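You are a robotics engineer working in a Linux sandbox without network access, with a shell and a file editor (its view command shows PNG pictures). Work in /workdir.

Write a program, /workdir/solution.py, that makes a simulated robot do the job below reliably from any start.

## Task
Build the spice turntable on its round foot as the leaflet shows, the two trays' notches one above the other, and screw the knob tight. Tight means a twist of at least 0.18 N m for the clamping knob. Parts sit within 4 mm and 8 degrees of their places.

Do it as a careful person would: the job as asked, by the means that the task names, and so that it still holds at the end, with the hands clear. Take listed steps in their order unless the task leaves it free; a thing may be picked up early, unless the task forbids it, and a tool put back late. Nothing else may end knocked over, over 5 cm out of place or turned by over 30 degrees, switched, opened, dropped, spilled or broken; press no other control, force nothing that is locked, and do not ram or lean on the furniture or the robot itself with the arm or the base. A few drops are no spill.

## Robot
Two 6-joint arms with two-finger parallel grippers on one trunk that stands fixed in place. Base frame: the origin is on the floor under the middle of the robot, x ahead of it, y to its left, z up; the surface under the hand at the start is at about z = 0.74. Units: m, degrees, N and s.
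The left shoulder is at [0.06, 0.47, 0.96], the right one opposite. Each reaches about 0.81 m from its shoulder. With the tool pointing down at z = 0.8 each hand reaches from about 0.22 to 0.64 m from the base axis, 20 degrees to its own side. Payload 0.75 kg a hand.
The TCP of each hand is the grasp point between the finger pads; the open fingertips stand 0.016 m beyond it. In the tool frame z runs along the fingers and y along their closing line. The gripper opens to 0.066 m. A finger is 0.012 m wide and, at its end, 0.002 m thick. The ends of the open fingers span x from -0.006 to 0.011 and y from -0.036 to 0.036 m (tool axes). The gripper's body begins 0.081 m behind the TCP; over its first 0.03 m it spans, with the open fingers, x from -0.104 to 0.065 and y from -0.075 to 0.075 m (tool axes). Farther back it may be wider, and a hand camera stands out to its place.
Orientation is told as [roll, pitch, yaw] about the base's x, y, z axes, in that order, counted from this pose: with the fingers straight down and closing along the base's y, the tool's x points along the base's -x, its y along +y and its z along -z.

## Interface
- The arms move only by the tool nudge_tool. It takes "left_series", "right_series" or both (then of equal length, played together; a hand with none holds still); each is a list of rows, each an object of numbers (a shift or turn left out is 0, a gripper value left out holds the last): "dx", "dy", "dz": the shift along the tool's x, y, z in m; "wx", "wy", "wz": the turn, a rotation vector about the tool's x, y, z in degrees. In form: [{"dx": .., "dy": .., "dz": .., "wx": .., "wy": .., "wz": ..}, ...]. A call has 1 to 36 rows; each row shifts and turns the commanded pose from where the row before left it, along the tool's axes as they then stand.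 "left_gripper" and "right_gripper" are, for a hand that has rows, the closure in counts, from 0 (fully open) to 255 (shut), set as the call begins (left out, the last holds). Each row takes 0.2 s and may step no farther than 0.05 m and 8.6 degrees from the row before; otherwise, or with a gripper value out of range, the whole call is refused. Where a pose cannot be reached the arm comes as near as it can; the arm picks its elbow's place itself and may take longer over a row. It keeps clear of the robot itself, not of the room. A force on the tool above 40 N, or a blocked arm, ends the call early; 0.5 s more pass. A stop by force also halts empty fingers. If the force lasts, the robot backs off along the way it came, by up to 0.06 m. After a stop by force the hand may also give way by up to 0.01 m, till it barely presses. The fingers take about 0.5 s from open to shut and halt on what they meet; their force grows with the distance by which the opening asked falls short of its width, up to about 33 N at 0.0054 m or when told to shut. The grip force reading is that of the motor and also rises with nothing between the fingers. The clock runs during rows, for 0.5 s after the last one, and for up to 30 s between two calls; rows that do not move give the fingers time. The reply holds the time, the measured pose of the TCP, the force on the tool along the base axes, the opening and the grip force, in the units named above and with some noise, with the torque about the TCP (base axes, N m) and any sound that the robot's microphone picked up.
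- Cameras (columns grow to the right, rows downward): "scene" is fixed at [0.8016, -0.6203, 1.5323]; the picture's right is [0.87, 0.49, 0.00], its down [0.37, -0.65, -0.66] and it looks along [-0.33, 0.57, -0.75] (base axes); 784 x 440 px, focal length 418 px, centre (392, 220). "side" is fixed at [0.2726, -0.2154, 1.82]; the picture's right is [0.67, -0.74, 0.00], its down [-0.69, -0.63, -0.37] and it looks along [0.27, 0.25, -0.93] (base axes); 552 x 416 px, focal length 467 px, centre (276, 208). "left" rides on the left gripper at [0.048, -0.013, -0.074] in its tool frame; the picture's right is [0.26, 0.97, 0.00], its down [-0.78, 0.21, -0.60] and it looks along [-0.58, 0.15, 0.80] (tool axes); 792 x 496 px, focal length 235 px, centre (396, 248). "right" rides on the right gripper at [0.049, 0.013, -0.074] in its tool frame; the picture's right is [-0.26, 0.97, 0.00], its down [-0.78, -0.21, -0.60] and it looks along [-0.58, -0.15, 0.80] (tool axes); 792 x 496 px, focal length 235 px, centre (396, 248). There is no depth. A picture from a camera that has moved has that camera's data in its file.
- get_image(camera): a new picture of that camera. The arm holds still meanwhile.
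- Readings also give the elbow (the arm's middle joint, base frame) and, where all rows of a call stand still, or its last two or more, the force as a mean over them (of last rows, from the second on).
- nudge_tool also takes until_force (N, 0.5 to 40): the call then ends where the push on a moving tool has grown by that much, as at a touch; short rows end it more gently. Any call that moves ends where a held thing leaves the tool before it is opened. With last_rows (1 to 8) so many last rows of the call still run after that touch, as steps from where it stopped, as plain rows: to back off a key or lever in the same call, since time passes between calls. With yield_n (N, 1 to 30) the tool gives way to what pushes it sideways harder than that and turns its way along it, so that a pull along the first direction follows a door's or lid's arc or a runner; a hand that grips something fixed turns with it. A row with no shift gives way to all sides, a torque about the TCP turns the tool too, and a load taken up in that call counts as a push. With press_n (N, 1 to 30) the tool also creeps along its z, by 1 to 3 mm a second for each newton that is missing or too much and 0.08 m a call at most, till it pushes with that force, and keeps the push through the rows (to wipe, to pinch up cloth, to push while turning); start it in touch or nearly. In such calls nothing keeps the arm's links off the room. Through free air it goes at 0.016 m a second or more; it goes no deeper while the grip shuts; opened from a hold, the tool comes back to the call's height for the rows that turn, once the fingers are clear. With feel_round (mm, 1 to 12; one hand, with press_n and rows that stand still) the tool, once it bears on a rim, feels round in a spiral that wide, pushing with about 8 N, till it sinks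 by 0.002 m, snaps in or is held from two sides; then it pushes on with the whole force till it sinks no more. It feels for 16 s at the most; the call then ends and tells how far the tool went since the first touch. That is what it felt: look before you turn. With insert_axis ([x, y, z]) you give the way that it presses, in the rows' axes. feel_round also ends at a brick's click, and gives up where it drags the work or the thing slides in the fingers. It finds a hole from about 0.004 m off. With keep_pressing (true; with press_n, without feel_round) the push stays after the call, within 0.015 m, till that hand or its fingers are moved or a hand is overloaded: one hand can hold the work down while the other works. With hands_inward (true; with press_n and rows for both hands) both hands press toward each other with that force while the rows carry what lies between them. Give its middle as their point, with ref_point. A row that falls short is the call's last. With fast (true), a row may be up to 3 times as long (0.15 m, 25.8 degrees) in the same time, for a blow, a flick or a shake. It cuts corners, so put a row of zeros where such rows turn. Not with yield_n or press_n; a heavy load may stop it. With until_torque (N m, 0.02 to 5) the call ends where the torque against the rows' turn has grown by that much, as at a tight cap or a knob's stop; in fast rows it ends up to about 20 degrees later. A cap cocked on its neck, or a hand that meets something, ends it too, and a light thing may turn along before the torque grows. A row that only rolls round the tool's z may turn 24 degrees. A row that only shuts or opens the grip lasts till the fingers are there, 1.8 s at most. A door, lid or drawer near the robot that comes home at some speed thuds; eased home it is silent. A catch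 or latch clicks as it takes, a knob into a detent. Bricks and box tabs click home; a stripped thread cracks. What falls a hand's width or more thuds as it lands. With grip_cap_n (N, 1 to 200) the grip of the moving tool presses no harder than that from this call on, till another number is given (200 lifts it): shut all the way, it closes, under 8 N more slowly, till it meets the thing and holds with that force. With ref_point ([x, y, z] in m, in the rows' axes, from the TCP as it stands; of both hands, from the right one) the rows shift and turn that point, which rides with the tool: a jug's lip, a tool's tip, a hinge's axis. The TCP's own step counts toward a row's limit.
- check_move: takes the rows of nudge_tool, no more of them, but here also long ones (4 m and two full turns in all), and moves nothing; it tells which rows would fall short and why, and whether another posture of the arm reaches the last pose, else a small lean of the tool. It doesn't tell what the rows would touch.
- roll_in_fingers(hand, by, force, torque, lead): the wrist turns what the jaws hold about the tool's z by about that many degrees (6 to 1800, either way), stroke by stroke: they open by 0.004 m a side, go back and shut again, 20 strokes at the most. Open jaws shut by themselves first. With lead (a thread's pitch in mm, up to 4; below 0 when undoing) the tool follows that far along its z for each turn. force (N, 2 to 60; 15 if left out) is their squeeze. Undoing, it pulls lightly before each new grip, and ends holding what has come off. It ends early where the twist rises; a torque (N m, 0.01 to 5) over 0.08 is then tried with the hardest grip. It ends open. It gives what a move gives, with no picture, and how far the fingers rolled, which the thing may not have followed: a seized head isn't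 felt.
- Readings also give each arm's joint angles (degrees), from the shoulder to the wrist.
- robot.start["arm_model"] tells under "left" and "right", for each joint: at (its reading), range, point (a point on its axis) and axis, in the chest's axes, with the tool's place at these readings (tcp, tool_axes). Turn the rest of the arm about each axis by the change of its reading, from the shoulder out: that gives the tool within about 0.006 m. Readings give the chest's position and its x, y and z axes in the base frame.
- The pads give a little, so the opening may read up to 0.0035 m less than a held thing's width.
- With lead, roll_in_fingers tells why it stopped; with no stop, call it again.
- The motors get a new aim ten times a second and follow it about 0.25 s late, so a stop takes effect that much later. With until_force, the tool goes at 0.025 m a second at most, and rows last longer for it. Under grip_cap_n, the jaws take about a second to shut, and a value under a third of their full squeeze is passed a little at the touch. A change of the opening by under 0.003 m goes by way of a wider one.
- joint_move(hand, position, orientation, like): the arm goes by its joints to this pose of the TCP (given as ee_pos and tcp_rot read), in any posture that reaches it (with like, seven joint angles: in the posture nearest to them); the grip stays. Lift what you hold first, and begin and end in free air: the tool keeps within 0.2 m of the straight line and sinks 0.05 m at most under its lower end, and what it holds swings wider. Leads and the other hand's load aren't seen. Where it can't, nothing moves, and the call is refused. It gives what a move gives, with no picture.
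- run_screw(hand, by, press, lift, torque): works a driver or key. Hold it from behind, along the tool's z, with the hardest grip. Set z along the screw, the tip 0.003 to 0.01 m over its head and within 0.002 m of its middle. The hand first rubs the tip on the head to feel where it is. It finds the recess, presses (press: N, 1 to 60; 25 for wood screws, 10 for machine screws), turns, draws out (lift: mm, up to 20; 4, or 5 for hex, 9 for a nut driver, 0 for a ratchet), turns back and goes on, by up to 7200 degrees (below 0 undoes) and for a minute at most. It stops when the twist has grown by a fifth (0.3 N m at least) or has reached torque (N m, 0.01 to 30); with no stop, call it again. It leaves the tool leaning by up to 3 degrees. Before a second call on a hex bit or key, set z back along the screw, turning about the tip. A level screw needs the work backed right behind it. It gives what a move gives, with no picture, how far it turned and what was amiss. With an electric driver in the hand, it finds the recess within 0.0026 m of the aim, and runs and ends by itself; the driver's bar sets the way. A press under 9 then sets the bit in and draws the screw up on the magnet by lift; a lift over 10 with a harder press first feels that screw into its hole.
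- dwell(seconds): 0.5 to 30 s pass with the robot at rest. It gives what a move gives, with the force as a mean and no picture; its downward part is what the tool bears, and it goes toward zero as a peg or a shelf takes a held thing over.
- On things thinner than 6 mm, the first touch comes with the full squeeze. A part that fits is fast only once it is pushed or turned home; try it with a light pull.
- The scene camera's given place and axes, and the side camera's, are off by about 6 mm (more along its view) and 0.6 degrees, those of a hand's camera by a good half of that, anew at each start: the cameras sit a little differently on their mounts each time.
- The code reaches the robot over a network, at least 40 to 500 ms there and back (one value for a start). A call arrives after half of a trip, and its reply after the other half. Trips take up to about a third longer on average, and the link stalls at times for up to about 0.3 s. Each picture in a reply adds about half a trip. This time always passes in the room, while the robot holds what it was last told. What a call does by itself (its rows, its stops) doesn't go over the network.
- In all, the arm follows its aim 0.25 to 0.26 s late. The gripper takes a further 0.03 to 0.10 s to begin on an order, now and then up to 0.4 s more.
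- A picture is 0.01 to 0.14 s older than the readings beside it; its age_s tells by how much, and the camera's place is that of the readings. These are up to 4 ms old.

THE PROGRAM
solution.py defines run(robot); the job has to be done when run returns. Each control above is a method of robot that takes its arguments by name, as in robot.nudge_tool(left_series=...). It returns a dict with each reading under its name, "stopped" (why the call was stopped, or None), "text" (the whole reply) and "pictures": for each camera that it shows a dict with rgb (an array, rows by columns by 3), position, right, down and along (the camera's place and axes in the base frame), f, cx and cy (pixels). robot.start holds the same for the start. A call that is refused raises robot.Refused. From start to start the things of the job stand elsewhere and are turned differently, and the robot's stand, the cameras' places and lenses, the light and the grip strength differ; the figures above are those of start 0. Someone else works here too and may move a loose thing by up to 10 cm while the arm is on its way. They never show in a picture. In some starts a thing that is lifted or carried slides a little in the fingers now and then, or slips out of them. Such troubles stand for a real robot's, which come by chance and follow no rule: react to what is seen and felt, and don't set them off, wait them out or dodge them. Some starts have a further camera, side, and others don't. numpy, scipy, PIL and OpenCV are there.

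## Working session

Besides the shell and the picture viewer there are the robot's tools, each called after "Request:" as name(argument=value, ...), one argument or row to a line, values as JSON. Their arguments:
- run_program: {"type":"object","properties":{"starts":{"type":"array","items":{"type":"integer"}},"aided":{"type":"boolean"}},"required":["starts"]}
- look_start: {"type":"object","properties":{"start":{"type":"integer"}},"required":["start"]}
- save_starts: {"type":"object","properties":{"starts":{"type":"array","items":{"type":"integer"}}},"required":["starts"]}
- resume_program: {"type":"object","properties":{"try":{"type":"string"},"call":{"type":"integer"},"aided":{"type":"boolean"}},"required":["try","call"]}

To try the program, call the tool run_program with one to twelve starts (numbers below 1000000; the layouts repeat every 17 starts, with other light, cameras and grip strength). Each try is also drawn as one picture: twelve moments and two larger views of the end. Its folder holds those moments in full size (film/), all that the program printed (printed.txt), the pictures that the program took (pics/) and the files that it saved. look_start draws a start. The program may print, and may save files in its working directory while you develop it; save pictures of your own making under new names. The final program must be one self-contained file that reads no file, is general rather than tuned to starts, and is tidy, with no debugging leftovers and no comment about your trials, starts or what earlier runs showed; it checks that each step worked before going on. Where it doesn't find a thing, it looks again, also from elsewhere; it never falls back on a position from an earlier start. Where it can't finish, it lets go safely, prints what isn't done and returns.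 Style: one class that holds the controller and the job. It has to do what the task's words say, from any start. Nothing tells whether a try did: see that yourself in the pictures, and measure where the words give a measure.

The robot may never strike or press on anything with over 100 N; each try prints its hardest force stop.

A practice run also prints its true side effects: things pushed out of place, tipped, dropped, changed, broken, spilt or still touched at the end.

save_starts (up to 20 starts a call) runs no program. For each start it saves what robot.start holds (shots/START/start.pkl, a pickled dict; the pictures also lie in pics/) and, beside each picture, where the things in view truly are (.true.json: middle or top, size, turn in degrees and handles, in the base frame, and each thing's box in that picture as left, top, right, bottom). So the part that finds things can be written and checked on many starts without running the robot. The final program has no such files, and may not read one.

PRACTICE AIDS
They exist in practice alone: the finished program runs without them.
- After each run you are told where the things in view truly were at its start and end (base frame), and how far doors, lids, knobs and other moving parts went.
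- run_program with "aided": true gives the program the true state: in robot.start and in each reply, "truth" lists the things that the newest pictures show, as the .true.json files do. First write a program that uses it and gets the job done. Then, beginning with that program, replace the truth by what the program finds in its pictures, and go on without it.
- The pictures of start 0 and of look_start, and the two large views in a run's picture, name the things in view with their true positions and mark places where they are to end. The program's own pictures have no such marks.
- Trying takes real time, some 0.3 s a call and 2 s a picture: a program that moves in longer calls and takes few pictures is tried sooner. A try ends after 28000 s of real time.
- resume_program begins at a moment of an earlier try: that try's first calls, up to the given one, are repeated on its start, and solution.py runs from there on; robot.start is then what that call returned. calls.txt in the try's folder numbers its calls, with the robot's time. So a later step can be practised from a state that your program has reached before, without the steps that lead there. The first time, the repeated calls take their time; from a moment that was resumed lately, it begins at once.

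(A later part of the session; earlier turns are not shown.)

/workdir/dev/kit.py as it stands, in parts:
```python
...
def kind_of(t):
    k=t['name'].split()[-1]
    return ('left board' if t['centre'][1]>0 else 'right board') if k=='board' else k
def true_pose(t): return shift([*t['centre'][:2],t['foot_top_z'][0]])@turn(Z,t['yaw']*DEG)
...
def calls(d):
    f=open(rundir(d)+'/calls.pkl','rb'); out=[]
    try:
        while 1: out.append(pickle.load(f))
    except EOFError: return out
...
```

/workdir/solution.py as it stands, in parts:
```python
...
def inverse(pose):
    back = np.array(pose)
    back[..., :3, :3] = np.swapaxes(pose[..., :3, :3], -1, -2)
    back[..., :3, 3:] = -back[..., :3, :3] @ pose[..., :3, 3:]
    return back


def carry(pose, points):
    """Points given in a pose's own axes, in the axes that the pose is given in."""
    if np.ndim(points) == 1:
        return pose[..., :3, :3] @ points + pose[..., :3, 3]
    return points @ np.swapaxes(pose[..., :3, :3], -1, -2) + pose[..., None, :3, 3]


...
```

```bash
cd /workdir; cp solution.py dev/fallback_048.py; export OMP_NUM_THREADS=1; grep -n -i "tray" -B1 -A14 src/20_shapes.py | sed -n 1,70p; cat > dev/divr.py <<'E'
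from kit import *
import re
for d in sorted(glob.glob('/workdir/runs/04[26]*')):
    if '=== done straight' not in open(d+'/out.txt').read() and '## lean' not in open(d+'/out.txt').read(): continue
    C=calls(os.path.basename(d)+'/'); marks={m[2]:int(m[1]) for m in re.finditer(r'\[(\d+) \d+s\] === done (.*) cpu',open(d+'/out.txt').read())}
    def rs(n,z):
        T={}
        for c in C[:n][::-1]:
            tr=c[3].get('truth') or []
            tray=[t for t in tr if kind_of(t)=='tray' and abs(t['centre'][2]-z+.01)<.003]
            D=[t for t in tr if kind_of(t)=='divider' and abs(t['centre'][2]-z)<.003]
            if tray and len(D)==2:
                L=[carry(inverse(true_pose(tray[0])),np.array(t['centre']))*1e3 for t in D]; L.sort(key=lambda p:-p[1]); return f'{L[0][1]:.1f} {-L[1][0]:.1f}'
    print(os.path.basename(d),'lower',rs(marks['second divider'],.851),'->',rs(len(C),.851),'| upper',rs(marks['fourth divider'],.961),'->',rs(marks['knob'],.961),'->',rs(len(C),.961))
E
cd dev; python3 divr.py
```

```text
115-
116:def draw_tray():
117-    walls = [(15, 105, 0, 2.6, 0, 26), (-2.6, 0, -105, -15, 0, 26)]
118-    guides = [guide for (a, b), (c, d) in product(((24, 36), (86.4, 98.4)), ((2.9, 6.9), (-6.9, -2.9)))
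119-              for guide in ((c, d, a, b, 4, 14.4), (-b, -a, c, d, 4, 14.4))]
120-    dish = three_quarters([(12, 0), (105, 0), (105, 26), (102.5, 26), (102.5, 4), (12, 4)])
121-    return make_shape([dish, sleeve([(17, 0), (17, 24)])] + [box(*block) for block in walls + guides],
122-                      rings=[(-17, 17, 0, 24), (0, 105, 0, 4), (102.5, 105, 0, 26)], boxes=walls + guides, notch=True)
123-
124-
125-def draw_board(side):
126-    blocks = [(-150, 150, -165, 165, 0, 12)]
127-    blocks += [(side * x + a, side * x + b, c - 115, d - 115, 12, 24) for x, (a, b), (c, d)
128-               in product((-60, -115), ((3.3, 11), (-11, -3.3)), ((20.2, 35.8), (-35.8, -20.2)))]
129-    pegs = [(-35, 50, 6.5, 25), (119, 125, 6.5, 25), (24.5, -125, 6.5, 25)] if side > 0 else \
130-        [(35, 50, 6.5, 25), (-15, -120, 6.5, 25), (-120, 130, 19.5, 47)]
--
188-    "foot": draw_foot, "bearing": draw_bearing, "pole": draw_pole, "support": draw_support,
189:    "tray": draw_tray, "knob": draw_knob, "divider": draw_divider,
190-    "tube": lambda: draw_spacer(14.5, 60), "collar": lambda: draw_spacer(16, 16),
191-    "left board": lambda: draw_board(1), "right board": lambda: draw_board(-1),
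192-    "leaflet": draw_leaflet, "stand": draw_stand,
193-    "near finger": lambda: draw_finger(-1), "far finger": lambda: draw_finger(1),
194-}
195-
196-
197-@lru_cache(None)
198-def shape_of(kind):
199-    return DRAWINGS[kind]()
200-
201-
202-def box_distance(points, limits):
203-    out = np.abs(points - limits.mean(1)) - (limits[:, 1] - limits[:, 0]) / 2
042_start102 lower 60.7 59.8 -> 59.9 59.4 | upper 58.5 60.5 -> 58.7 61.6 -> 57.7 61.3
042_start103 lower 61.7 60.4 -> 61.8 59.7 | upper 59.9 61.3 -> 60.0 61.8 -> 58.2 59.2
042_start104 lower 60.2 61.1 -> 60.1 61.1 | upper 61.5 59.6 -> 61.1 59.2 -> 60.5 58.4
042_start105 lower 61.7 59.1 -> 60.9 57.8 | upper 60.8 57.9 -> 61.4 57.1 -> 59.5 57.3
042_start106 lower 60.0 60.4 -> 58.9 58.9 | upper 59.5 59.9 -> 58.6 59.0 -> 59.4 58.5
042_start107 lower 60.5 61.9 -> 59.0 61.8 | upper 59.1 61.0 -> 58.8 61.7 -> 57.5 60.3
042_start108 lower 59.9 60.7 -> 60.4 60.4 | upper 59.1 57.7 -> 59.1 58.1 -> 58.3 57.0
042_start109 lower 60.1 61.7 -> 57.4 61.6 | upper 59.1 58.2 -> 58.7 58.0 -> 56.6 56.4
042_start110 lower 61.6 59.4 -> 61.2 58.2 | upper 56.7 59.8 -> 57.3 60.8 -> 56.5 59.7
042_start111 lower 60.2 58.8 -> 59.8 57.9 | upper 58.4 61.5 -> 61.8 61.7 -> 61.7 59.5
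046_start118 lower 59.9 61.1 -> 59.4 61.4 | upper 59.0 61.0 -> 59.1 61.1 -> 58.2 60.2
046_start122 lower 61.5 57.9 -> 61.3 57.7 | upper 59.9 58.0 -> 59.2 57.0 -> 58.2 58.2
046_start125 lower 59.6 61.5 -> 56.9 60.1 | upper 60.4 60.3 -> 61.3 60.4 -> 57.9 56.9
046_start127 lower 57.7 60.6 -> 58.0 60.2 | upper 60.2 58.8 -> 59.5 58.2 -> 58.5 57.6
046_start129 lower 58.9 59.5 -> 58.5 59.4 | upper 60.4 61.0 -> 60.8 60.8 -> 59.1 60.5
046_start135 lower 60.7 61.4 -> 59.9 60.9 | upper 60.0 60.0 -> 60.0 60.0 -> 59.7 59.7
```

```bash
cd /workdir; ls; cmp solution.py dev/fallback_048.py && echo same; wc -l solution.py src/*.py; cat dev/divr.py
```

```text
build.sh
dev
g
l
m
o
p
pics
runs
shots
solution.py
src
start0
tools_truth.py
v
same
  2385 solution.py
   167 src/10_geometry.py
   230 src/20_shapes.py
   117 src/30_image.py
   139 src/32_search.py
    90 src/35_tables.py
   234 src/40_filter.py
    98 src/45_look.py
   247 src/47_find.py
   235 src/50_motion.py
   334 src/60_handling.py
   383 src/70_stack.py
   111 src/80_job.py
  4770 total
from kit import *
import re
for d in sorted(glob.glob('/workdir/runs/04[26]*')):
    if '=== done straight' not in open(d+'/out.txt').read() and '## lean' not in open(d+'/out.txt').read(): continue
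    C=calls(os.path.basename(d)+'/'); marks={m[2]:int(m[1]) for m in re.finditer(r'\[(\d+) \d+s\] === done (.*) cpu',open(d+'/out.txt').read())}
    def rs(n,z):
        T={}
        for c in C[:n][::-1]:
            tr=c[3].get('truth') or []
            tray=[t for t in tr if kind_of(t)=='tray' and abs(t['centre'][2]-z+.01)<.003]
            D=[t for t in tr if kind_of(t)=='divider' and abs(t['centre'][2]-z)<.003]
            if tray and len(D)==2:
                L=[carry(inverse(true_pose(tray[0])),np.array(t['centre']))*1e3 for t in D]; L.sort(key=lambda p:-p[1]); return f'{L[0][1]:.1f} {-L[1][0]:.1f}'
    print(os.path.basename(d),'lower',rs(marks['second divider'],.851),'->',rs(len(C),.851),'| upper',rs(marks['fourth divider'],.961),'->',rs(marks['knob'],.961),'->',rs(len(C),.961))
```

```bash
cd /workdir; cat src/70_stack.py
```

```text
    # ------------------------------------------------------------ turning the stack

    def built(self, *kinds):
        """The parts of some kinds that are in their places, from the bottom up."""
        return sorted((thing for thing in self.all_of(*kinds) if thing.built), key=lambda thing: self.pose(thing)[2, 3])

    def plan_spin(self, angle):
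        """The easiest arm and grasp for turning the stack on its bearing, or None."""
        plans, axis = [], upright(self.pose(*self.built("pole")))
        turns = axis @ turn(Z, np.linspace(0, angle, 9))[:, None] @ inverse(axis)
        for arm, thing in product(self.arms, self.built("pole") + self.built("support", "tray", "tube", "collar")[-1:]):
            ways = self.ways_to_take(arm, thing, PARTS[thing.kind].width * MM + 0.009, 22 * DEG)
            if ways:
                grasps, costs = ways
                postures = self.solve(arm, turns @ self.pose(thing) @ grasps)
                costs = 0.5 * costs + strain(postures).max(0)
                costs[np.abs(np.diff(postures, axis=0)).max((0, 2)) > 1.2] = np.inf
                k = costs.argmin()
                plans.append(Record(cost=costs[k], arm=arm, thing=thing, grasp=grasps[k]))
        return cheapest(plans)

    def spin(self, angle):
        plan, (pole,) = self.plan_spin(angle), self.built("pole")
        if plan is None:
            raise RuntimeError("no hand can turn the stack")
        self.close_on(plan)
        arm, axis = plan.arm, upright(self.pose(pole))
        turns = axis @ turn(Z, np.linspace(0, angle, int(abs(angle) / (6 * DEG)) + 2)) @ inverse(axis)
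        path = self.solve(arm, turns @ self.pose(arm.hand))
        self.drive(arm, path[1:] + arm.joints - path[0], free=False)
        self.assume(pole, pole.parent, turns[-1] @ axis, doubt(0.3, 0.2, 1, 8))
        self.back_off(arm)
        self.watch()

    def turn_to_suit(self, planner, easy):
        """A planner's plan. Where that is not easy, the stack is first turned to a better heading.

        It is always turned clockwise, like the knob, so that both trays take up their play the same way.
        """
        plan = planner(np.inf)
        for pole in self.built("pole") * 2:
            limit, step, strokes = plan.cost - 1 if plan else np.inf, pole.step, []
            for angle in np.arange(-40, -360, -40) * DEG:
                if limit > easy - 1:
                    pole.step, count = step @ turn(Z, angle), 1 + int(angle < -np.pi)
                    option, pole.step = planner(limit), step
                    if option and self.plan_spin(angle / count):
                        limit, strokes = option.cost, [angle / count] * count
            if not strokes:
                break
            for angle in strokes:
                self.spin(angle)
            plan = planner(np.inf)
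        return plan

    # ------------------------------------------------------------ the foot

    def in_the_way(self, plan):
        """The things that the foot or the hand would meet on the way to a site, or that the trays would cover."""
        way = between(self.pose(plan.thing), plan.goal, 20)
        tools = np.r_[way @ plan.grasp, way[[0, -1]] @ plan.grasp @ shift(-0.04 * Z)]
        hand = np.concatenate(self.arm_balls(plan.arm, self.solve(plan.arm, tools), OPEN))
        rim = np.concatenate(carry(way, np.r_[circle(70, 8), circle(35, 8, 12)] * MM))
        balls, result = np.r_[hand, np.c_[rim, np.zeros(len(rim))]], []
        for thing in self.things:
            if thing.known and not thing.parent and thing is not plan.thing:
                pose, small = self.pose(thing), thing.kind in SMALL
                gap = np.min(distance(thing.shape, carry(inverse(pose), balls[:, :3])) - balls[:, 3])
                keep_off = (0.085 if thing.kind in ("bearing", "pole") else 0.115) + thing.shape.breadth
                if gap < 0.01 * small or small and norm((pose - plan.goal)[:2, 3]) < keep_off:
                    result.append(thing)
        return result

    def is_at(self, foot, site, within=0.015):
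        return norm((self.pose(foot) - site)[:2, 3] * (1, 0.6)) < within

    def plan_site(self, foot):
        """The arm, grasp and site for the foot that need least clearing."""
        small, plans = [thing for thing in self.all_of(*SMALL) if thing.known], []
        turns, knob = np.arange(-3, 4) * 15 * DEG, self.pose(*self.all_of("knob"))
        for site, gone in product(SITES, (small, [thing for thing in small if thing.kind != "pole"])):
            for thing in gone:
                thing.known = False
            goals = site @ turn(Z, yaw_of(self.pose(foot)) + turns)
            options = [self.plan_transfer(foot, goals, 3 * np.abs(turns), arms=[arm]) for arm in self.arms]
            for thing in gone:
                thing.known = True
            for plan in filter(None, options):
                plan.clear = self.in_the_way(plan)
                plan.cost += 20 * abs(site[1, 3]) + 2 * (site[1, 3] * knob[1, 3] < 0) - 2 * self.is_at(foot, site)
                plan.cost += sum(2 + 10 * thing.shape.height if thing.kind in SMALL else 30 for thing in plan.clear)
                plans.append(plan)
        return cheapest(plans)

    def bring_foot(self):
        """Clears the way, and slides the foot, which is too heavy to lift, to where both hands can build."""
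        self.free_hands()
        for _ in range(8):
            foot, = self.located("foot")
            plan = self.plan_site(foot)
            if plan is None:
                raise RuntimeError("the foot is out of reach")
            clear = [thing for thing in plan.clear if thing.kind in SMALL]
            clear.sort(key=lambda thing: -thing.shape.height)
            aside = next(filter(None, map(self.plan_aside, clear)), None)
            if aside is None:
                break
            self.put_aside(aside)
        if not self.is_at(foot, plan.goal):
            self.take_hold(plan)
            self.drag(plan.arm, plan.goal)
            self.release_foot(plan.arm)
            if not self.sees(plan.arm, foot) or not self.is_at(foot, plan.goal):
                raise RuntimeError("the foot has not come to its site")
        foot.built = True

    def release_foot(self, arm):
        self.sees(arm, arm.held)
        pose = upright(self.pose(arm.held))
        pose[2, 3] = TABLE
        self.let_go(arm, None, pose, doubt(3, 0.2, 0.1, 0.1))

    # ------------------------------------------------------------ putting parts in

    def bring_over(self, arm, anchor, place, within):
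        self.make_way(self.other(arm), self.pose(anchor)[:3, 3])
        self.travel(arm, self.posture_near(arm, self.tool_for(arm, shift(0.007 * Z) @ self.pose(anchor) @ place)))
        self.line_up(arm, anchor, place, within)

    def ease_in(self, arm, anchor, seat, entry, radius):
        """Sets the load into a round hole: tipped, its low edge finds the wall, then it is righted."""
        inward = unit((arm.shoulder - self.pose(anchor))[:3, 3] * (1, 1, 0))

        def at(back, height, tip):
            goal = self.pose(anchor) @ seat
            pivot = shift(carry(goal @ inverse(self.in_hand(arm)), self.lowest_point(arm)))
            return shift(height * Z - back * inward) @ pivot @ turn(np.cross(Z, inward), tip) @ inverse(pivot) @ goal

        tip, back, aside = 8 * DEG, 2.8 * MM, 135 * radius * inward
        start = at(back, entry + radius * tip + 4 * MM, tip)
        self.bring_over(arm, anchor, inverse(self.pose(anchor)) @ start, 0.9 * MM)
        self.guide(arm, (at(back, entry, tip), -2 * Z, 4), (at(0, entry, tip), aside - 2 * Z, 3),
                   (at(0, entry - MM, tip), aside - 2 * Z, 2), (at(0, entry - 3 * MM, 0), 0.7 * aside - 3 * Z, 5),
                   (at(0, entry - 0.01, 0), -Z, 3))
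        self.check_depth(arm, at(0, max(entry - 6 * MM, entry / 2), 0))
        self.guide(arm, (at(0, 0, 0), -3 * Z, int(entry / 0.004)), (at(0, 0, 0), -10 * Z, 3))

    def thread(self, arm, pole, seat, entry, drop):
        """Leads the load down the square pole, wiggling it over the pole's shoulder."""
        def at(height, wiggle=0):
            return self.pose(pole) @ shift(max(height, 0) * Z) @ turn(Z, wiggle * DEG) @ seat

        self.bring_over(arm, pole, shift((entry + 0.005) * Z) @ seat, MM)
        self.guide(arm, (at(entry - 0.016), 0 * Z, 5), (at(entry - 0.022, 3), -Z, 3),
                   (at(entry - 0.026, -3), -Z, 3), (at(entry - 0.035), -Z, 3))
        self.check_depth(arm, at(max(entry - 0.028, 5 * MM)))
        self.guide(arm, (at(drop + 0.005), -Z, int((entry - drop) / 0.008)), (at(drop), -2 * Z, 3))

    def slot_in(self, arm, tray, seat):
        """Slides a divider down between the tray's guides."""
        self.bring_over(arm, tray, shift(0.026 * Z) @ seat, MM)
        self.line_up(arm, tray, shift(0.014 * Z) @ seat, 0.8 * MM)
        goal = self.pose(tray) @ seat
        self.guide(arm, (shift(0.006 * Z) @ goal, -Z, 4), (goal, -3 * Z, 3))

    def start_thread(self, arm, pole, seat):
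        """Sets the knob on the stud and turns it till the thread has it."""
        seats = seat @ alike("knob")
        poses = shift(0.02 * Z) @ self.pose(pole) @ seats @ turn(Z, -np.arange(0, 201, 10) * DEG)[:, None]
        strains = np.maximum.accumulate(strain(self.solve(arm, self.tool_for(arm, poses))))
        seat = seats[np.argmin(np.minimum(strains, 3).mean(0) + strains[0])]
        self.bring_over(arm, pole, shift(0.01 * Z) @ seat, 0.7 * MM)
        self.guide(arm, (self.pose(pole) @ shift(MM * Z) @ seat, -3 * Z, 6))
        poses = self.pose(arm.held) @ turn(Z, -np.arange(0, 201, 5) * DEG)
        reached = np.isfinite(np.cumsum(strain(self.solve(arm, shift(0.02 * Z) @ self.tool_for(arm, poses)))))
        self.guide(arm, *[(pose, -3 * Z, 1) for pose in poses[:max(reached.sum(), 1)]])

    def check_depth(self, arm, pose):
        """Raises unless the load has come down as far as a pose, and not beside it."""
        miss = carry(self.pose(arm.hand) - self.tool_for(arm, pose), self.lowest_point(arm))
        if miss[2] > 0 or norm(miss[:2]) > (6 if arm.held.kind == "divider" else 13) * MM:
            raise RuntimeError(f"the {arm.held.kind} has not gone in")

    def goals(self, step, anchor):
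        """The poses in which a step's part is in its place."""
        ways = alike({"pole": "foot", "tray": "pole"}.get(step.kind, step.kind))
        if step.kind == "tray" and self.built("tray"):
            heading = yaw_of(inverse(self.pose(anchor)) @ self.pose(*self.built("tray")))
            ways = turn(Z, [heading - wrap(heading, np.pi / 2)])
        return self.pose(anchor) @ step.seat @ ways

    def plan_step(self, step, anchor, limit):
        goals = self.goals(step, anchor)
        costs = 0.5 * np.abs(wrap(yaw_of(goals) - 45 * DEG)) * (step.name == "lower tray")
        return cheapest(self.plan_transfer(thing, goals, costs, step.entry, step.drop, limit)
                        for thing in self.loose(step.kind))

    def plan_remedy(self, planner, kind, limit):
        return cheapest(plan for plan in map(planner, self.loose(kind)) if plan and plan.cost < limit)

    def prepare(self, step, anchor):
        """A plan for a step. A part that lies awkwardly is first stood up, handed over, or got into the open."""
        aside, nudge = (self.plan_aside, self.put_aside), (self.plan_nudge, self.nudge)
        remedies = [aside, (self.plan_hand_over, self.hand_over), nudge, (self.plan_clearing, self.put_aside)]
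        fair, mild = {"tray": (4, nudge), "divider": (np.inf, None)}.get(step.kind, (6, aside))
        easy = 4 if step.kind in ("tray", "divider") else 50
        for attempt in range(6):
            self.located(step.kind)
            plan = self.turn_to_suit(partial(self.plan_step, step, anchor), easy)
            if plan and (plan.cost < fair or attempt):
                return plan
            for planner, remedy in [mild] if plan else remedies:
                way = self.turn_to_suit(partial(self.plan_remedy, planner, step.kind), 50)
                if way:
                    remedy(way)
                    break
            if not plan and not way:
                break
        for thing in self.loose(step.kind):
            thing.misses += 3
        raise RuntimeError(f"there is no way to take the {step.name}")

    def insert(self, step, anchor, plan, seat):
        """Brings the load into its place, and makes sure of that while still holding it."""
        arm = plan.arm
        if step.anchor == "foot":
            self.ease_in(arm, anchor, seat, step.entry, 0.022 if step.kind == "bearing" else 0.01)
        elif step.anchor == "tray":
            self.slot_in(arm, anchor, seat)
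        elif step.kind == "knob":
            self.start_thread(arm, anchor, seat)
        else:
            self.thread(arm, anchor, seat, step.entry, plan.drop)
        self.guide(arm, (self.pose(plan.thing), max(arm.push[2], -4) * Z, 2))
        self.watch()
        self.check_depth(arm, shift((plan.drop + 3 * MM + min(step.entry / 8, 7 * MM)) * Z) @ self.pose(anchor) @ seat)

    def sits(self, step, anchor):
        """Tells whether a part has been seen in a step's place, and counts it as built in if so."""
        for thing in self.all_of(step.kind):
            goals = self.goals(step, anchor)
            errors = inverse(goals) @ self.pose(thing)
            k = norm(to_twist(errors)[:, 3:], axis=1).argmin()
            middle = thing.shape.middle
            if (thing.known and not thing.built and all(thing is not arm.held for arm in self.arms)
                    and norm(errors[k, :3, 3] if step.kind == "pole" else carry(errors[k], middle) - middle) < 3 * MM
                    and tilt_of(errors[k]) < 7 * DEG and abs(yaw_of(errors[k])) < 30 * DEG):
                self.assume(thing, anchor, self.pose(thing) if step.kind == "pole" else goals[k], SEAT_PLAY)
                thing.built = True
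                return True
        return False

    def install(self, step):
        """Does one step of the leaflet, and sees that the part sits."""
        anchor, (foot,) = self.built(step.anchor)[-1], self.built("foot")
        self.free_hands(keep=step.kind)
        self.located(step.kind)
        if self.sits(step, anchor):
            return
        if not self.built("tray") and not any(self.is_at(foot, site, 0.025) for site in SITES):
            self.bring_foot()
        plan = self.prepare(step, anchor)
        arm, thing, seat = plan.arm, plan.thing, inverse(self.pose(anchor)) @ plan.goal
        self.pick(plan)
        try:
            self.insert(step, anchor, plan, seat)
        except RuntimeError:
            # What slips out right over its place may well land in it.
            if arm.width > arm.least_width or norm((self.pose(thing) - plan.goal)[:2, 3]) > 0.02:
                raise
        self.let_go(arm, anchor, self.pose(anchor) @ seat, doubt(0.8, 2.5 + 0.2 * plan.drop / MM, 1.5, 3))
        if not self.sees(arm, thing):
            self.forget(thing)
        if not self.sits(step, anchor):
            thing.dropped = True
            raise RuntimeError(f"the {step.name} is not seen in its place")

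    # ------------------------------------------------------------ tightening

    def plan_brace(self, limit):
        """Which hand stops the upper tray with shut fingers in its notch, and how, while the other turns the knob."""
        tray, plans = self.pose(self.built("tray")[-1]), []
        aside, radius, lean = np.array(list(product((0, -10), (0.085, 0.075), (70, 60)))).T
        stops = (shift(np.outer(radius, X) + (0, -0.024, 0.01)) @ turn(Z, aside * DEG) @ turn(Y, lean * DEG)
                 @ POINTING_DOWN @ shift(-PINCH))
        for arm in self.arms:
            postures = self.solve(arm, tray @ stops)
            balls = self.arm_balls(arm, postures, 0)
            local = carry(inverse(tray), balls[..., :3])
            swept = (np.maximum(norm(local[..., :2], axis=2) - 0.115, 0.139 - local[..., 2]) - balls[..., 3]).min(1)
            costs = (strain(postures) + strain(self.solve(arm, tray @ stops @ shift(-0.05 * Z))) / 2
                     + self.crowding(self.gaps(balls).min(1) / 2) + self.crowding(swept / 3)
                     + strain(self.solve(self.other(arm), self.over(self.other(arm), carry(tray, 0.1 * Z)))))
            plans.append(Record(cost=costs.min(), arm=arm, stop=stops[costs.argmin()]))
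        return cheapest(plan for plan in plans if plan.cost < limit)

    @staticmethod
    def over(arm, point, roll=0.0):
        """The tool pointing straight down at a point, with the wrist rolled from its middle."""
        ahead = point - arm.shoulder[:3, 3]
        return shift(point) @ turn(Z, np.arctan2(ahead[1], ahead[0]) - roll) @ POINTING_DOWN

    def height_on_pole(self, thing):
        return (inverse(self.pose(thing.parent)) @ self.pose(thing))[2, 3]

    def centre_on(self, arm, knob):
        """Brings the open fingers round the knob, by sight."""
        pole = knob.parent
        self.assume(knob, pole, self.pose(pole) @ shift(self.height_on_pole(knob) * Z), doubt(0.3, 2, 0.6, 0))
        if not self.shows([knob], self.watch()):
            raise RuntimeError("the knob is not seen on the pole")
        heading = turn(Z, yaw_of(self.pose(arm.hand) @ POINTING_DOWN))
        tool = shift(carry(self.pose(knob), 0.022 * Z)) @ heading @ POINTING_DOWN @ shift(-MM * X)
        if (self.pose(arm.hand) - tool)[2, 3] > 0.015:
            self.settle(arm, shift(0.025 * Z) @ tool, within=1.2 * MM, tries=3)
        self.settle(arm, tool, within=1.2 * MM, tries=3)
        self.relax(arm)

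    def stroke(self, arm, knob, gently):
        """Turns the knob as far as the wrist goes or till it is tight. Returns the highest twist felt."""
        self.roll(arm, -160 * DEG - arm.joints[5])
        self.centre_on(arm, knob)
        self.roll(arm, 10 * DEG)
        idle, twists = max(arm.twist, WRIST_FRICTION), [0.0]
        self.grip(arm, 0)
        while arm.joints[5] < 145 * DEG and abs(arm.width - 0.0407) < 1.5 * MM and twists[-1] < FIRM_TWIST:
            step = 17 if gently or twists[-1] > 0.07 else 50
            self.roll(arm, min(step * DEG, 155 * DEG - arm.joints[5]))
            twists.append(arm.twist - idle)
        self.grip(arm, 0.056)
        return max(twists)

    def tighten(self):
        (knob,), tray, plan = self.built("knob"), self.built("tray")[-1], self.plan_brace(np.inf)
        if plan is None:
            raise RuntimeError("no hand reaches the notch")
        brace, arm = plan.arm, self.other(plan.arm)
        self.make_way(brace, self.pose(knob)[:3, 3])
        self.grip(arm, 0.056)
        self.travel(arm, self.solve(arm, self.over(arm, carry(self.pose(knob), 0.055 * Z))))
        self.grip(brace, 0)
        self.travel(brace, self.solve(brace, self.pose(tray) @ plan.stop @ shift(-0.05 * Z)))
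        self.watch()
        self.settle(brace, self.pose(tray) @ plan.stop, PINCH, 1.5 * MM, 3)
        self.relax(brace)
        twists = [0.0]
        for _ in range(14):
            twists.append(self.stroke(arm, knob, gently=twists[-1] > TIGHT_TWIST / 2))
            tight = twists[-1] >= FIRM_TWIST or min(twists[-2:]) >= TIGHT_TWIST
            if tight and self.height_on_pole(knob) < KNOB_HOME + 4 * MM:
                break
        else:
            raise RuntimeError("the knob does not get tight")
        self.glide(brace, self.pose(brace.hand) @ shift((0, -0.004, -0.06)))
        self.make_way(brace, self.pose(knob)[:3, 3])
        self.back_off(arm)

    def leans(self, foot, knob):
        """Tells whether the knob is off the foot's axis, as the hands see it from both sides."""
        for arm in self.arms:
            self.make_way(arm, self.pose(foot)[:3, 3])
        self.watch()
        return norm((self.pose(knob) - self.pose(foot))[:2, 3]) > 2.4 * MM

    def straighten(self):
        """Stands the pole upright in the play of its bearing."""
        foot, knob = self.built("foot", "knob")
        if not self.leans(foot, knob):
            return
        above = carry(self.pose(knob), 0.055 * Z)
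        arm = min(self.arms, key=lambda arm: strain(self.solve(arm, self.over(arm, above))))
        self.grip(arm, 0.056)
        self.travel(arm, self.solve(arm, self.over(arm, above)))
        self.centre_on(arm, knob)
        self.grip(arm, 0.038)
        for _ in range(3):
            self.watch()
            offset = (self.pose(foot) - self.pose(knob))[:3, 3] * (1, 1, 0)
            self.glide(arm, shift(offset) @ self.pose(arm.hand), 2 * MM)
        self.back_off(arm)
        if self.leans(foot, knob):
            raise RuntimeError("the pole leans")
```

```bash
cd /workdir; ls runs | tail -30; d=$(ls -d runs/048* | head -1); ls $d
```

```text
045_start67
046_start118
046_start119
046_start122
046_start123
046_start124
046_start125
046_start126
046_start127
046_start128
046_start129
046_start135
046_start152
047_start140
047_start141
047_start143
047_start145
047_start147
047_start148
047_start149
047_start150
048_start142
048_start144
048_start146
048_start151
048_start153
048_start154
048_start155
048_start156
048_start169
calls.txt
film
film.png
pics
printed.txt
solution.py
```

```bash
cd /workdir; cat src/35_tables.py; cat src/80_job.py; sed -n 1,230p src/20_shapes.py | grep -n -i -A22 "def tray\|def divider\|\"divider\"\|\"tray\"" | head -120
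```

```text
# ---------------------------------------------------------------- ways to hold the parts

HAND_WOBBLE = doubt(0.5, 0.5, 0.12, 0.15)
GRIP_PLAY = np.array([1 * MM, 0.4 * MM, 1 * MM, 1.2 * DEG, 2.5 * DEG, 1.5 * DEG])
POLE_PLAY, SEAT_PLAY, TABLE_PLAY = doubt(0.2, 0.1, 0.7, 3), doubt(0.3, 0.6, 0.6, 1.5), doubt(3, 0.3, 0.3, 3)
WRIST_FRICTION, TIGHT_TWIST, FIRM_TWIST = 0.03, 0.23, 0.28
SURE_MATCH, GOOD_MATCH, FAIR_MATCH = 0.7, 0.58, 0.45
PINCH = np.array([3 * MM, 0, 11 * MM])
POINTING_DOWN = turn(Y, np.pi)

INVENTORY = {"right board": 1, "left board": 1, "leaflet": 1, "tray": 2, "foot": 1, "divider": 4,
             "pole": 1, "support": 2, "tube": 1, "bearing": 1, "collar": 1, "knob": 1}
FURNITURE, LARGE, SMALL = list(INVENTORY)[:3], list(INVENTORY)[3:5], list(INVENTORY)[5:]

# Width between the fingers and heights of the grip (mm), its headings and best lean (degrees),
# how often the part repeats round its axis, and whether it may go in upside down.
PARTS = {
    "foot": Record(width=58, heights=[31], headings=range(0, 360, 15), lean=20, repeats=24, flips=False),
    "bearing": Record(width=44, heights=[13], headings=range(0, 360, 15), lean=15, repeats=24, flips=True),
    "pole": Record(width=16, heights=[125, 160, 200, 95], headings=range(0, 360, 10), lean=35, repeats=4, flips=False),
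    "support": Record(width=48, heights=[20], headings=range(5, 360, 10), lean=30, repeats=4, flips=False),
    "tray": Record(width=34, heights=[14, 19], headings=range(0, 360, 5), lean=30, repeats=1, flips=False),
    "divider": Record(width=5, heights=[22], headings=(0, 180), lean=25, repeats=2, flips=True),
    "tube": Record(width=29, heights=[48, 32], headings=range(5, 360, 10), lean=30, repeats=4, flips=True),
    "collar": Record(width=32, heights=[10, 13], headings=range(5, 360, 10), lean=25, repeats=4, flips=True),
    "knob": Record(width=41, heights=[13, 18], headings=range(0, 360, 15), lean=0, repeats=24, flips=False),
}
# Grips for parts that lie flat or upside down, with the poses in the part's axes that they are counted from.
SPARE_GRIPS = {
    "divider": Record(width=38, heights=[4.5, 5.5], headings=(0, 180), lean=15,
                      frames=np.array([shift((x, 0, 0.019)) @ turn(X, tilt * DEG)
                                       for x, tilt in product((-0.029, 0.029), (90, -90))])),
    "support": Record(width=48, heights=[-17], headings=range(5, 360, 10), lean=15, frames=turn(X, [np.pi])),
    "knob": Record(width=41, heights=[-14], headings=range(0, 360, 15), lean=15, frames=turn(X, [np.pi])),
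}

POLE_SEAT, KNOB_HOME = shift(0.0214 * Z), 0.2163
# The leaflet's steps after the foot: the part, what carries it, its seat there, how far above the
# seat it first meets the work, and how far it may slide down by itself.
STEPS = [Record(name=name, kind=name.split()[-1], anchor=anchor, seat=seat, entry=entry * MM, drop=drop * MM)
         for name, anchor, seat, entry, drop in (
    ("bearing", "foot", shift(0.04 * Z), 6, 0),
    ("pole", "foot", POLE_SEAT, 35, 0),
    ("lower support", "pole", shift(0.0403 * Z), 190, 40),
    ("lower tray", "pole", shift(0.0663 * Z), 164, 40),
    ("first divider", "tray", turn(Z, 90 * DEG) @ shift((0.0605, 0, 0.0035)), 24, 0),
    ("second divider", "tray", turn(Z, 180 * DEG) @ shift((0.0605, 0, 0.0035)), 24, 0),
    ("tube", "pole", shift(0.0903 * Z), 140, 40),
    ("upper support", "pole", shift(0.1503 * Z), 80, 20),
    ("upper tray", "pole", shift(0.1763 * Z), 54, 20),
    ("third divider", "tray", turn(Z, 90 * DEG) @ shift((0.0605, 0, 0.0035)), 24, 0),
    ("fourth divider", "tray", turn(Z, 180 * DEG) @ shift((0.0605, 0, 0.0035)), 24, 0),
    ("collar", "pole", shift(0.2003 * Z), 30, 10),
    ("knob", "pole", shift(0.2255 * Z), 5, 0))]
# Places for the foot where both hands reach the top of the pole from straight above.
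SITES = shift([(0.305, y, TABLE) for y in (-0.03, 0.03, -0.06, 0.06)])


def cheapest(plans):
    return min((plan for plan in plans if plan and np.isfinite(plan.cost)), key=lambda plan: plan.cost, default=None)


def alike(kind):
    """The poses, in a part's own axes, in which it looks and fits the same."""
    part = PARTS[kind]
    poses = turn(Z, np.arange(part.repeats) * 2 * np.pi / part.repeats)
    return np.r_[poses, poses @ shift(shape_of(kind).height * Z) @ turn(X, np.pi)] if part.flips else poses


@lru_cache(None)
def grasps_of(kind, side, spare):
    """The tool's poses on a part that touch it with the pads alone, and their costs."""
    part, shape = (SPARE_GRIPS if spare else PARTS)[kind], shape_of(kind)
    frames = (part.frames if spare else alike(kind)[::part.repeats])[:, None]
    leans = [*range(-60, -20, 15), -20, -10, *range(0, 81, 5)]
    rank, heading, lean = np.array(list(product(range(len(part.heights)), part.headings, leans))).T
    poses = (shift(np.outer(np.take(part.heights, rank), Z * MM)) @ turn(Z, heading * DEG) @ turn(Y, -lean * DEG)
             @ POINTING_DOWN @ shift(-PINCH))
    costs = 0.3 * rank + np.minimum(((lean - part.lean) / 22) ** 2, 1 + np.abs(lean - part.lean) / 30)
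    # The square pole is best held by its flats, but its edges will do.
    skew = wrap(heading, 90) * (kind == "pole")
    squared, costs, fits = turn(Z, -skew * DEG) @ poses, costs + np.minimum(np.abs(skew) / 15, 1.5), True
    for extra, back, least in ((0, 0, -0.6), (5, 0, 1), (5, 12, 1), (5, 25, 1)):
        balls = hand_balls(side, part.width + extra)
        points = carry(frames[0] @ squared @ shift(-back * MM * Z), balls[:, :3])
        gaps = distance(shape, points.reshape(-1, 3)).reshape(len(poses), -1) - balls[:, 3]
        fits &= gaps.min(1) > least * MM
    return np.concatenate(frames @ poses[fits]), np.tile(costs[fits], len(frames))


    # ------------------------------------------------------------ the job

    def located(self, kind):
        """The parts of a kind whose places are known. What has gone from its place is first looked for."""
        gone = [thing for thing in self.all_of(*PARTS)
                if thing.misses >= 3 and thing not in self.stack() + [arm.held for arm in self.arms]]
        for thing in gone:
            self.forget(thing)
        if gone or self.missing(kind, "foot"):
            self.search()
        if self.missing("foot") or self.missing(kind) and not self.loose(kind):
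            raise RuntimeError(f"a {self.missing(kind, 'foot')[0].kind} is not found")
        return [thing for thing in self.all_of(kind) if thing.known]

    def loose(self, kind):
        """The parts of a kind that may be built in next: one that is held or has been dropped goes first."""
        things = [thing for thing in self.all_of(kind) if thing.known and not thing.built]
        held = [arm.held for arm in self.arms if arm.held in things]
        return held or [thing for thing in things if thing.dropped] or things

    def calibrate(self):
        """Raises the hands over everything on the table, and finds how their cameras sit."""
        for arm in self.arms:
            self.rise(arm)
        for arm in self.arms:
            for x, y in ((0.34, 0.4), (0.3, 0.3), (0.45, 0.35), (0.28, 0.45)):
                self.travel(arm, self.overhead(arm, x, y))
                if self.find_mount(arm, self.take_view(arm.name)):
                    break
            else:
                raise RuntimeError(f"the {arm.name} camera does not show its fingers")

    def recover(self):
        """Gets both hands free of the work after a trouble, keeping what they still hold."""
        for arm in sorted(self.arms, key=lambda arm: not arm.held):
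            if arm.held and arm.width < arm.least_width:
                self.forget(arm.held)
                arm.held.dropped, arm.held = True, None
            self.relax(arm)
        for arm in sorted(self.arms, key=lambda arm: bool(arm.held)):
            if not arm.held:
                if self.clearance(arm, arm.joints[None])[0] < 0.02:
                    self.back_off(arm)
            elif arm.held.kind == "foot":
                self.release_foot(arm)
            else:
                arm.held.misses += 1
                if not self.lift(arm) or arm.held.misses >= 3:
                    self.empty(arm)

    def empty(self, arm):
        """Sets the load down by touch, since it may hang lower than it seems."""
        thing, plan = arm.held, self.plan_aside(arm.held)
        if plan:
            tool = self.tool_for(arm, plan.goal)
        else:
            spots = product(np.arange(0.03, 0.3, 0.015), (0.3, 0.36), np.arange(0.2, 0.5, 0.05))
            tools = np.array([self.over(arm, (x, y * arm.side, TABLE + z)) for z, x, y in spots])
            postures = self.solve(arm, tools)
            tool = tools[np.argmax(np.isfinite(strain(postures)) & (self.clearance(arm, postures) > 0.008))]
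        way = shift(np.outer(np.arange(0, 0.02 + thing.shape.radius, 0.008)[::-1], Z)) @ tool
        way = way[np.isfinite(strain(self.solve(arm, way))).argmax():]
        self.travel(arm, self.solve(arm, way[0]))
        self.glide(arm, way[0])
        for tool in way[1:]:
            self.glide(arm, tool, free=False)
            if (self.pose(arm.hand) - tool)[2, 3] > 6 * MM:
                break
        self.relax(arm)
        self.let_go(arm, None, self.pose(thing), GRIP_PLAY)
        self.forget(thing)

    def free_hands(self, keep=None):
        for arm in self.arms:
            if arm.held and arm.held.kind != keep:
                self.empty(arm)

    def persist(self, action):
        """Does an action, and again after a trouble. Tells whether it worked."""
        for attempt in range(9):
            try:
                if attempt:
                    self.recover()
                action()
                return True
            except (RuntimeError, ValueError, IndexError, self.robot.Refused) as trouble:
                print("Trouble:", trouble)
        return False

    def withdraw(self):
        """Sets down what is still held, and takes both hands away."""
        self.free_hands()
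        for arm in self.arms:
            self.travel(arm, self.overhead(arm))

    def run(self):
        work = [("calibration", self.calibrate), ("foot", self.bring_foot)]
        work += [(step.name, partial(self.install, step)) for step in STEPS]
        work.insert(-1, ("turning the notch to a hand", partial(self.turn_to_suit, self.plan_brace, 2)))
        work += [("tightening the knob", self.tighten), ("straightening the pole", self.straighten)]
        while work and self.persist(work[0][1]):
            print("Done:", work.pop(0)[0])
        if work:
            print("Not done:", ", ".join(name for name, _ in work))
            self.persist(self.recover)
        if not self.persist(self.withdraw):
            print("Not done: taking the hands away")


def run(robot):
    TurntableBuilder(robot).run()
189:    "tray": draw_tray, "knob": draw_knob, "divider": draw_divider,
190-    "tube": lambda: draw_spacer(14.5, 60), "collar": lambda: draw_spacer(16, 16),
191-    "left board": lambda: draw_board(1), "right board": lambda: draw_board(-1),
192-    "leaflet": draw_leaflet, "stand": draw_stand,
193-    "near finger": lambda: draw_finger(-1), "far finger": lambda: draw_finger(1),
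194-}
195-
196-
197-@lru_cache(None)
198-def shape_of(kind):
199-    return DRAWINGS[kind]()
200-
201-
202-def box_distance(points, limits):
203-    out = np.abs(points - limits.mean(1)) - (limits[:, 1] - limits[:, 0]) / 2
204-    return norm(np.maximum(out, 0), axis=1) + np.minimum(out.max(1), 0)
205-
206-
207-def distance(shape, points):
208-    """How far points lie outside a shape. A notch cuts all rings but the first."""
209-    if len(points) > 30000:
210-        return np.concatenate([distance(shape, half) for half in np.array_split(points, 2)])
211-    section = np.c_[np.hypot(points[:, 0], points[:, 1]), points[:, 2]]
```

```bash
cd /workdir; grep -n -A26 "^def draw_tray" src/20_shapes.py; grep -n -A14 "^def draw_divider" src/20_shapes.py; cat runs/048_start142/printed.txt | tail -40 | cut -c1-260; tail -5 runs/048_start142/calls.txt | cut -c1-300
```

```text
116:def draw_tray():
117-    walls = [(15, 105, 0, 2.6, 0, 26), (-2.6, 0, -105, -15, 0, 26)]
118-    guides = [guide for (a, b), (c, d) in product(((24, 36), (86.4, 98.4)), ((2.9, 6.9), (-6.9, -2.9)))
119-              for guide in ((c, d, a, b, 4, 14.4), (-b, -a, c, d, 4, 14.4))]
120-    dish = three_quarters([(12, 0), (105, 0), (105, 26), (102.5, 26), (102.5, 4), (12, 4)])
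121-    return make_shape([dish, sleeve([(17, 0), (17, 24)])] + [box(*block) for block in walls + guides],
122-                      rings=[(-17, 17, 0, 24), (0, 105, 0, 4), (102.5, 105, 0, 26)], boxes=walls + guides, notch=True)
123-
124-
125-def draw_board(side):
126-    blocks = [(-150, 150, -165, 165, 0, 12)]
127-    blocks += [(side * x + a, side * x + b, c - 115, d - 115, 12, 24) for x, (a, b), (c, d)
128-               in product((-60, -115), ((3.3, 11), (-11, -3.3)), ((20.2, 35.8), (-35.8, -20.2)))]
129-    pegs = [(-35, 50, 6.5, 25), (119, 125, 6.5, 25), (24.5, -125, 6.5, 25)] if side > 0 else \
130-        [(35, 50, 6.5, 25), (-15, -120, 6.5, 25), (-120, 130, 19.5, 47)]
131-    return make_shape([box(*block) for block in blocks] + [lathe([(0, 12), (r, 12), (r, z), (0, z)], 16) + (x, y, 0)
132-                                                           for x, y, r, z in pegs],
133-                      boxes=blocks + [(x - r, x + r, y - r, y + r, 12, z) for x, y, r, z in pegs])
134-
135-
136-def draw_support():
137-    fin = loft([[(16.1, y, 1.5), (29, y, 16), (29, y, 25.5), (16.1, y, 25.5)] for y in (-4.9, 4.9)], caps=True)
138-    fins = [carry(turn(Z, k * np.pi / 2), fin) for k in range(4)]
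139-    return make_shape([sleeve([(16.1, 0), (24.1, 16), (24.1, 26)])] + fins, rings=[(-24, 24, 12, 26), (-19, 19, 0, 12)],
140-                      boxes=[(-29, 29, -5, 5, 12, 25.5), (-5, 5, -29, 29, 12, 25.5)])
141-
142-
170:def draw_divider():
171-    rings = [[(sx * (40 - cut), sy * (2.5 - cut), z) for sx, sy in ((-1, -1), (1, -1), (1, 1), (-1, 1))]
172-             for cut, z in ((0, 0), (0, 37), (1, 38))]
173-    return make_shape([loft(rings, caps=True)], boxes=[(-40, 40, -2.3, 2.3, 0, 38)])
174-
175-
176-def draw_leaflet():
177-    sheet = carry(shift(5.6 * Z) @ turn(Y, -60 * DEG), box(0, 297, -210, 210, -2, 0))
178-    return make_shape([sheet, box(40, 44, -2, 2, 0, 4)],
179-                      boxes=[(z / 1.73, 155, -210, 210, z, z + 22) for z in range(0, 260, 22)])
180-
181-
182-def draw_stand():
183-    size = (-300, 170, -600, 600, -93, 0)
184-    return make_shape([box(*size)], boxes=[size])
Done: calibration
Done: foot
Done: bearing
Done: pole
Done: lower support
Done: lower tray
Done: first divider
Done: second divider
Done: tube
Done: upper support
Trouble: the tray has not gone in
Done: upper tray
Done: third divider
Done: fourth divider
Done: collar
Done: turning the notch to a hand
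Done: knob
Done: tightening the knob
Done: straightening the pole
675 1154.3 s nudge_tool
676 1154.7 s get_image
677 1155.3 s get_image
678 1160.7 s nudge_tool
679 1165.5 s nudge_tool
```

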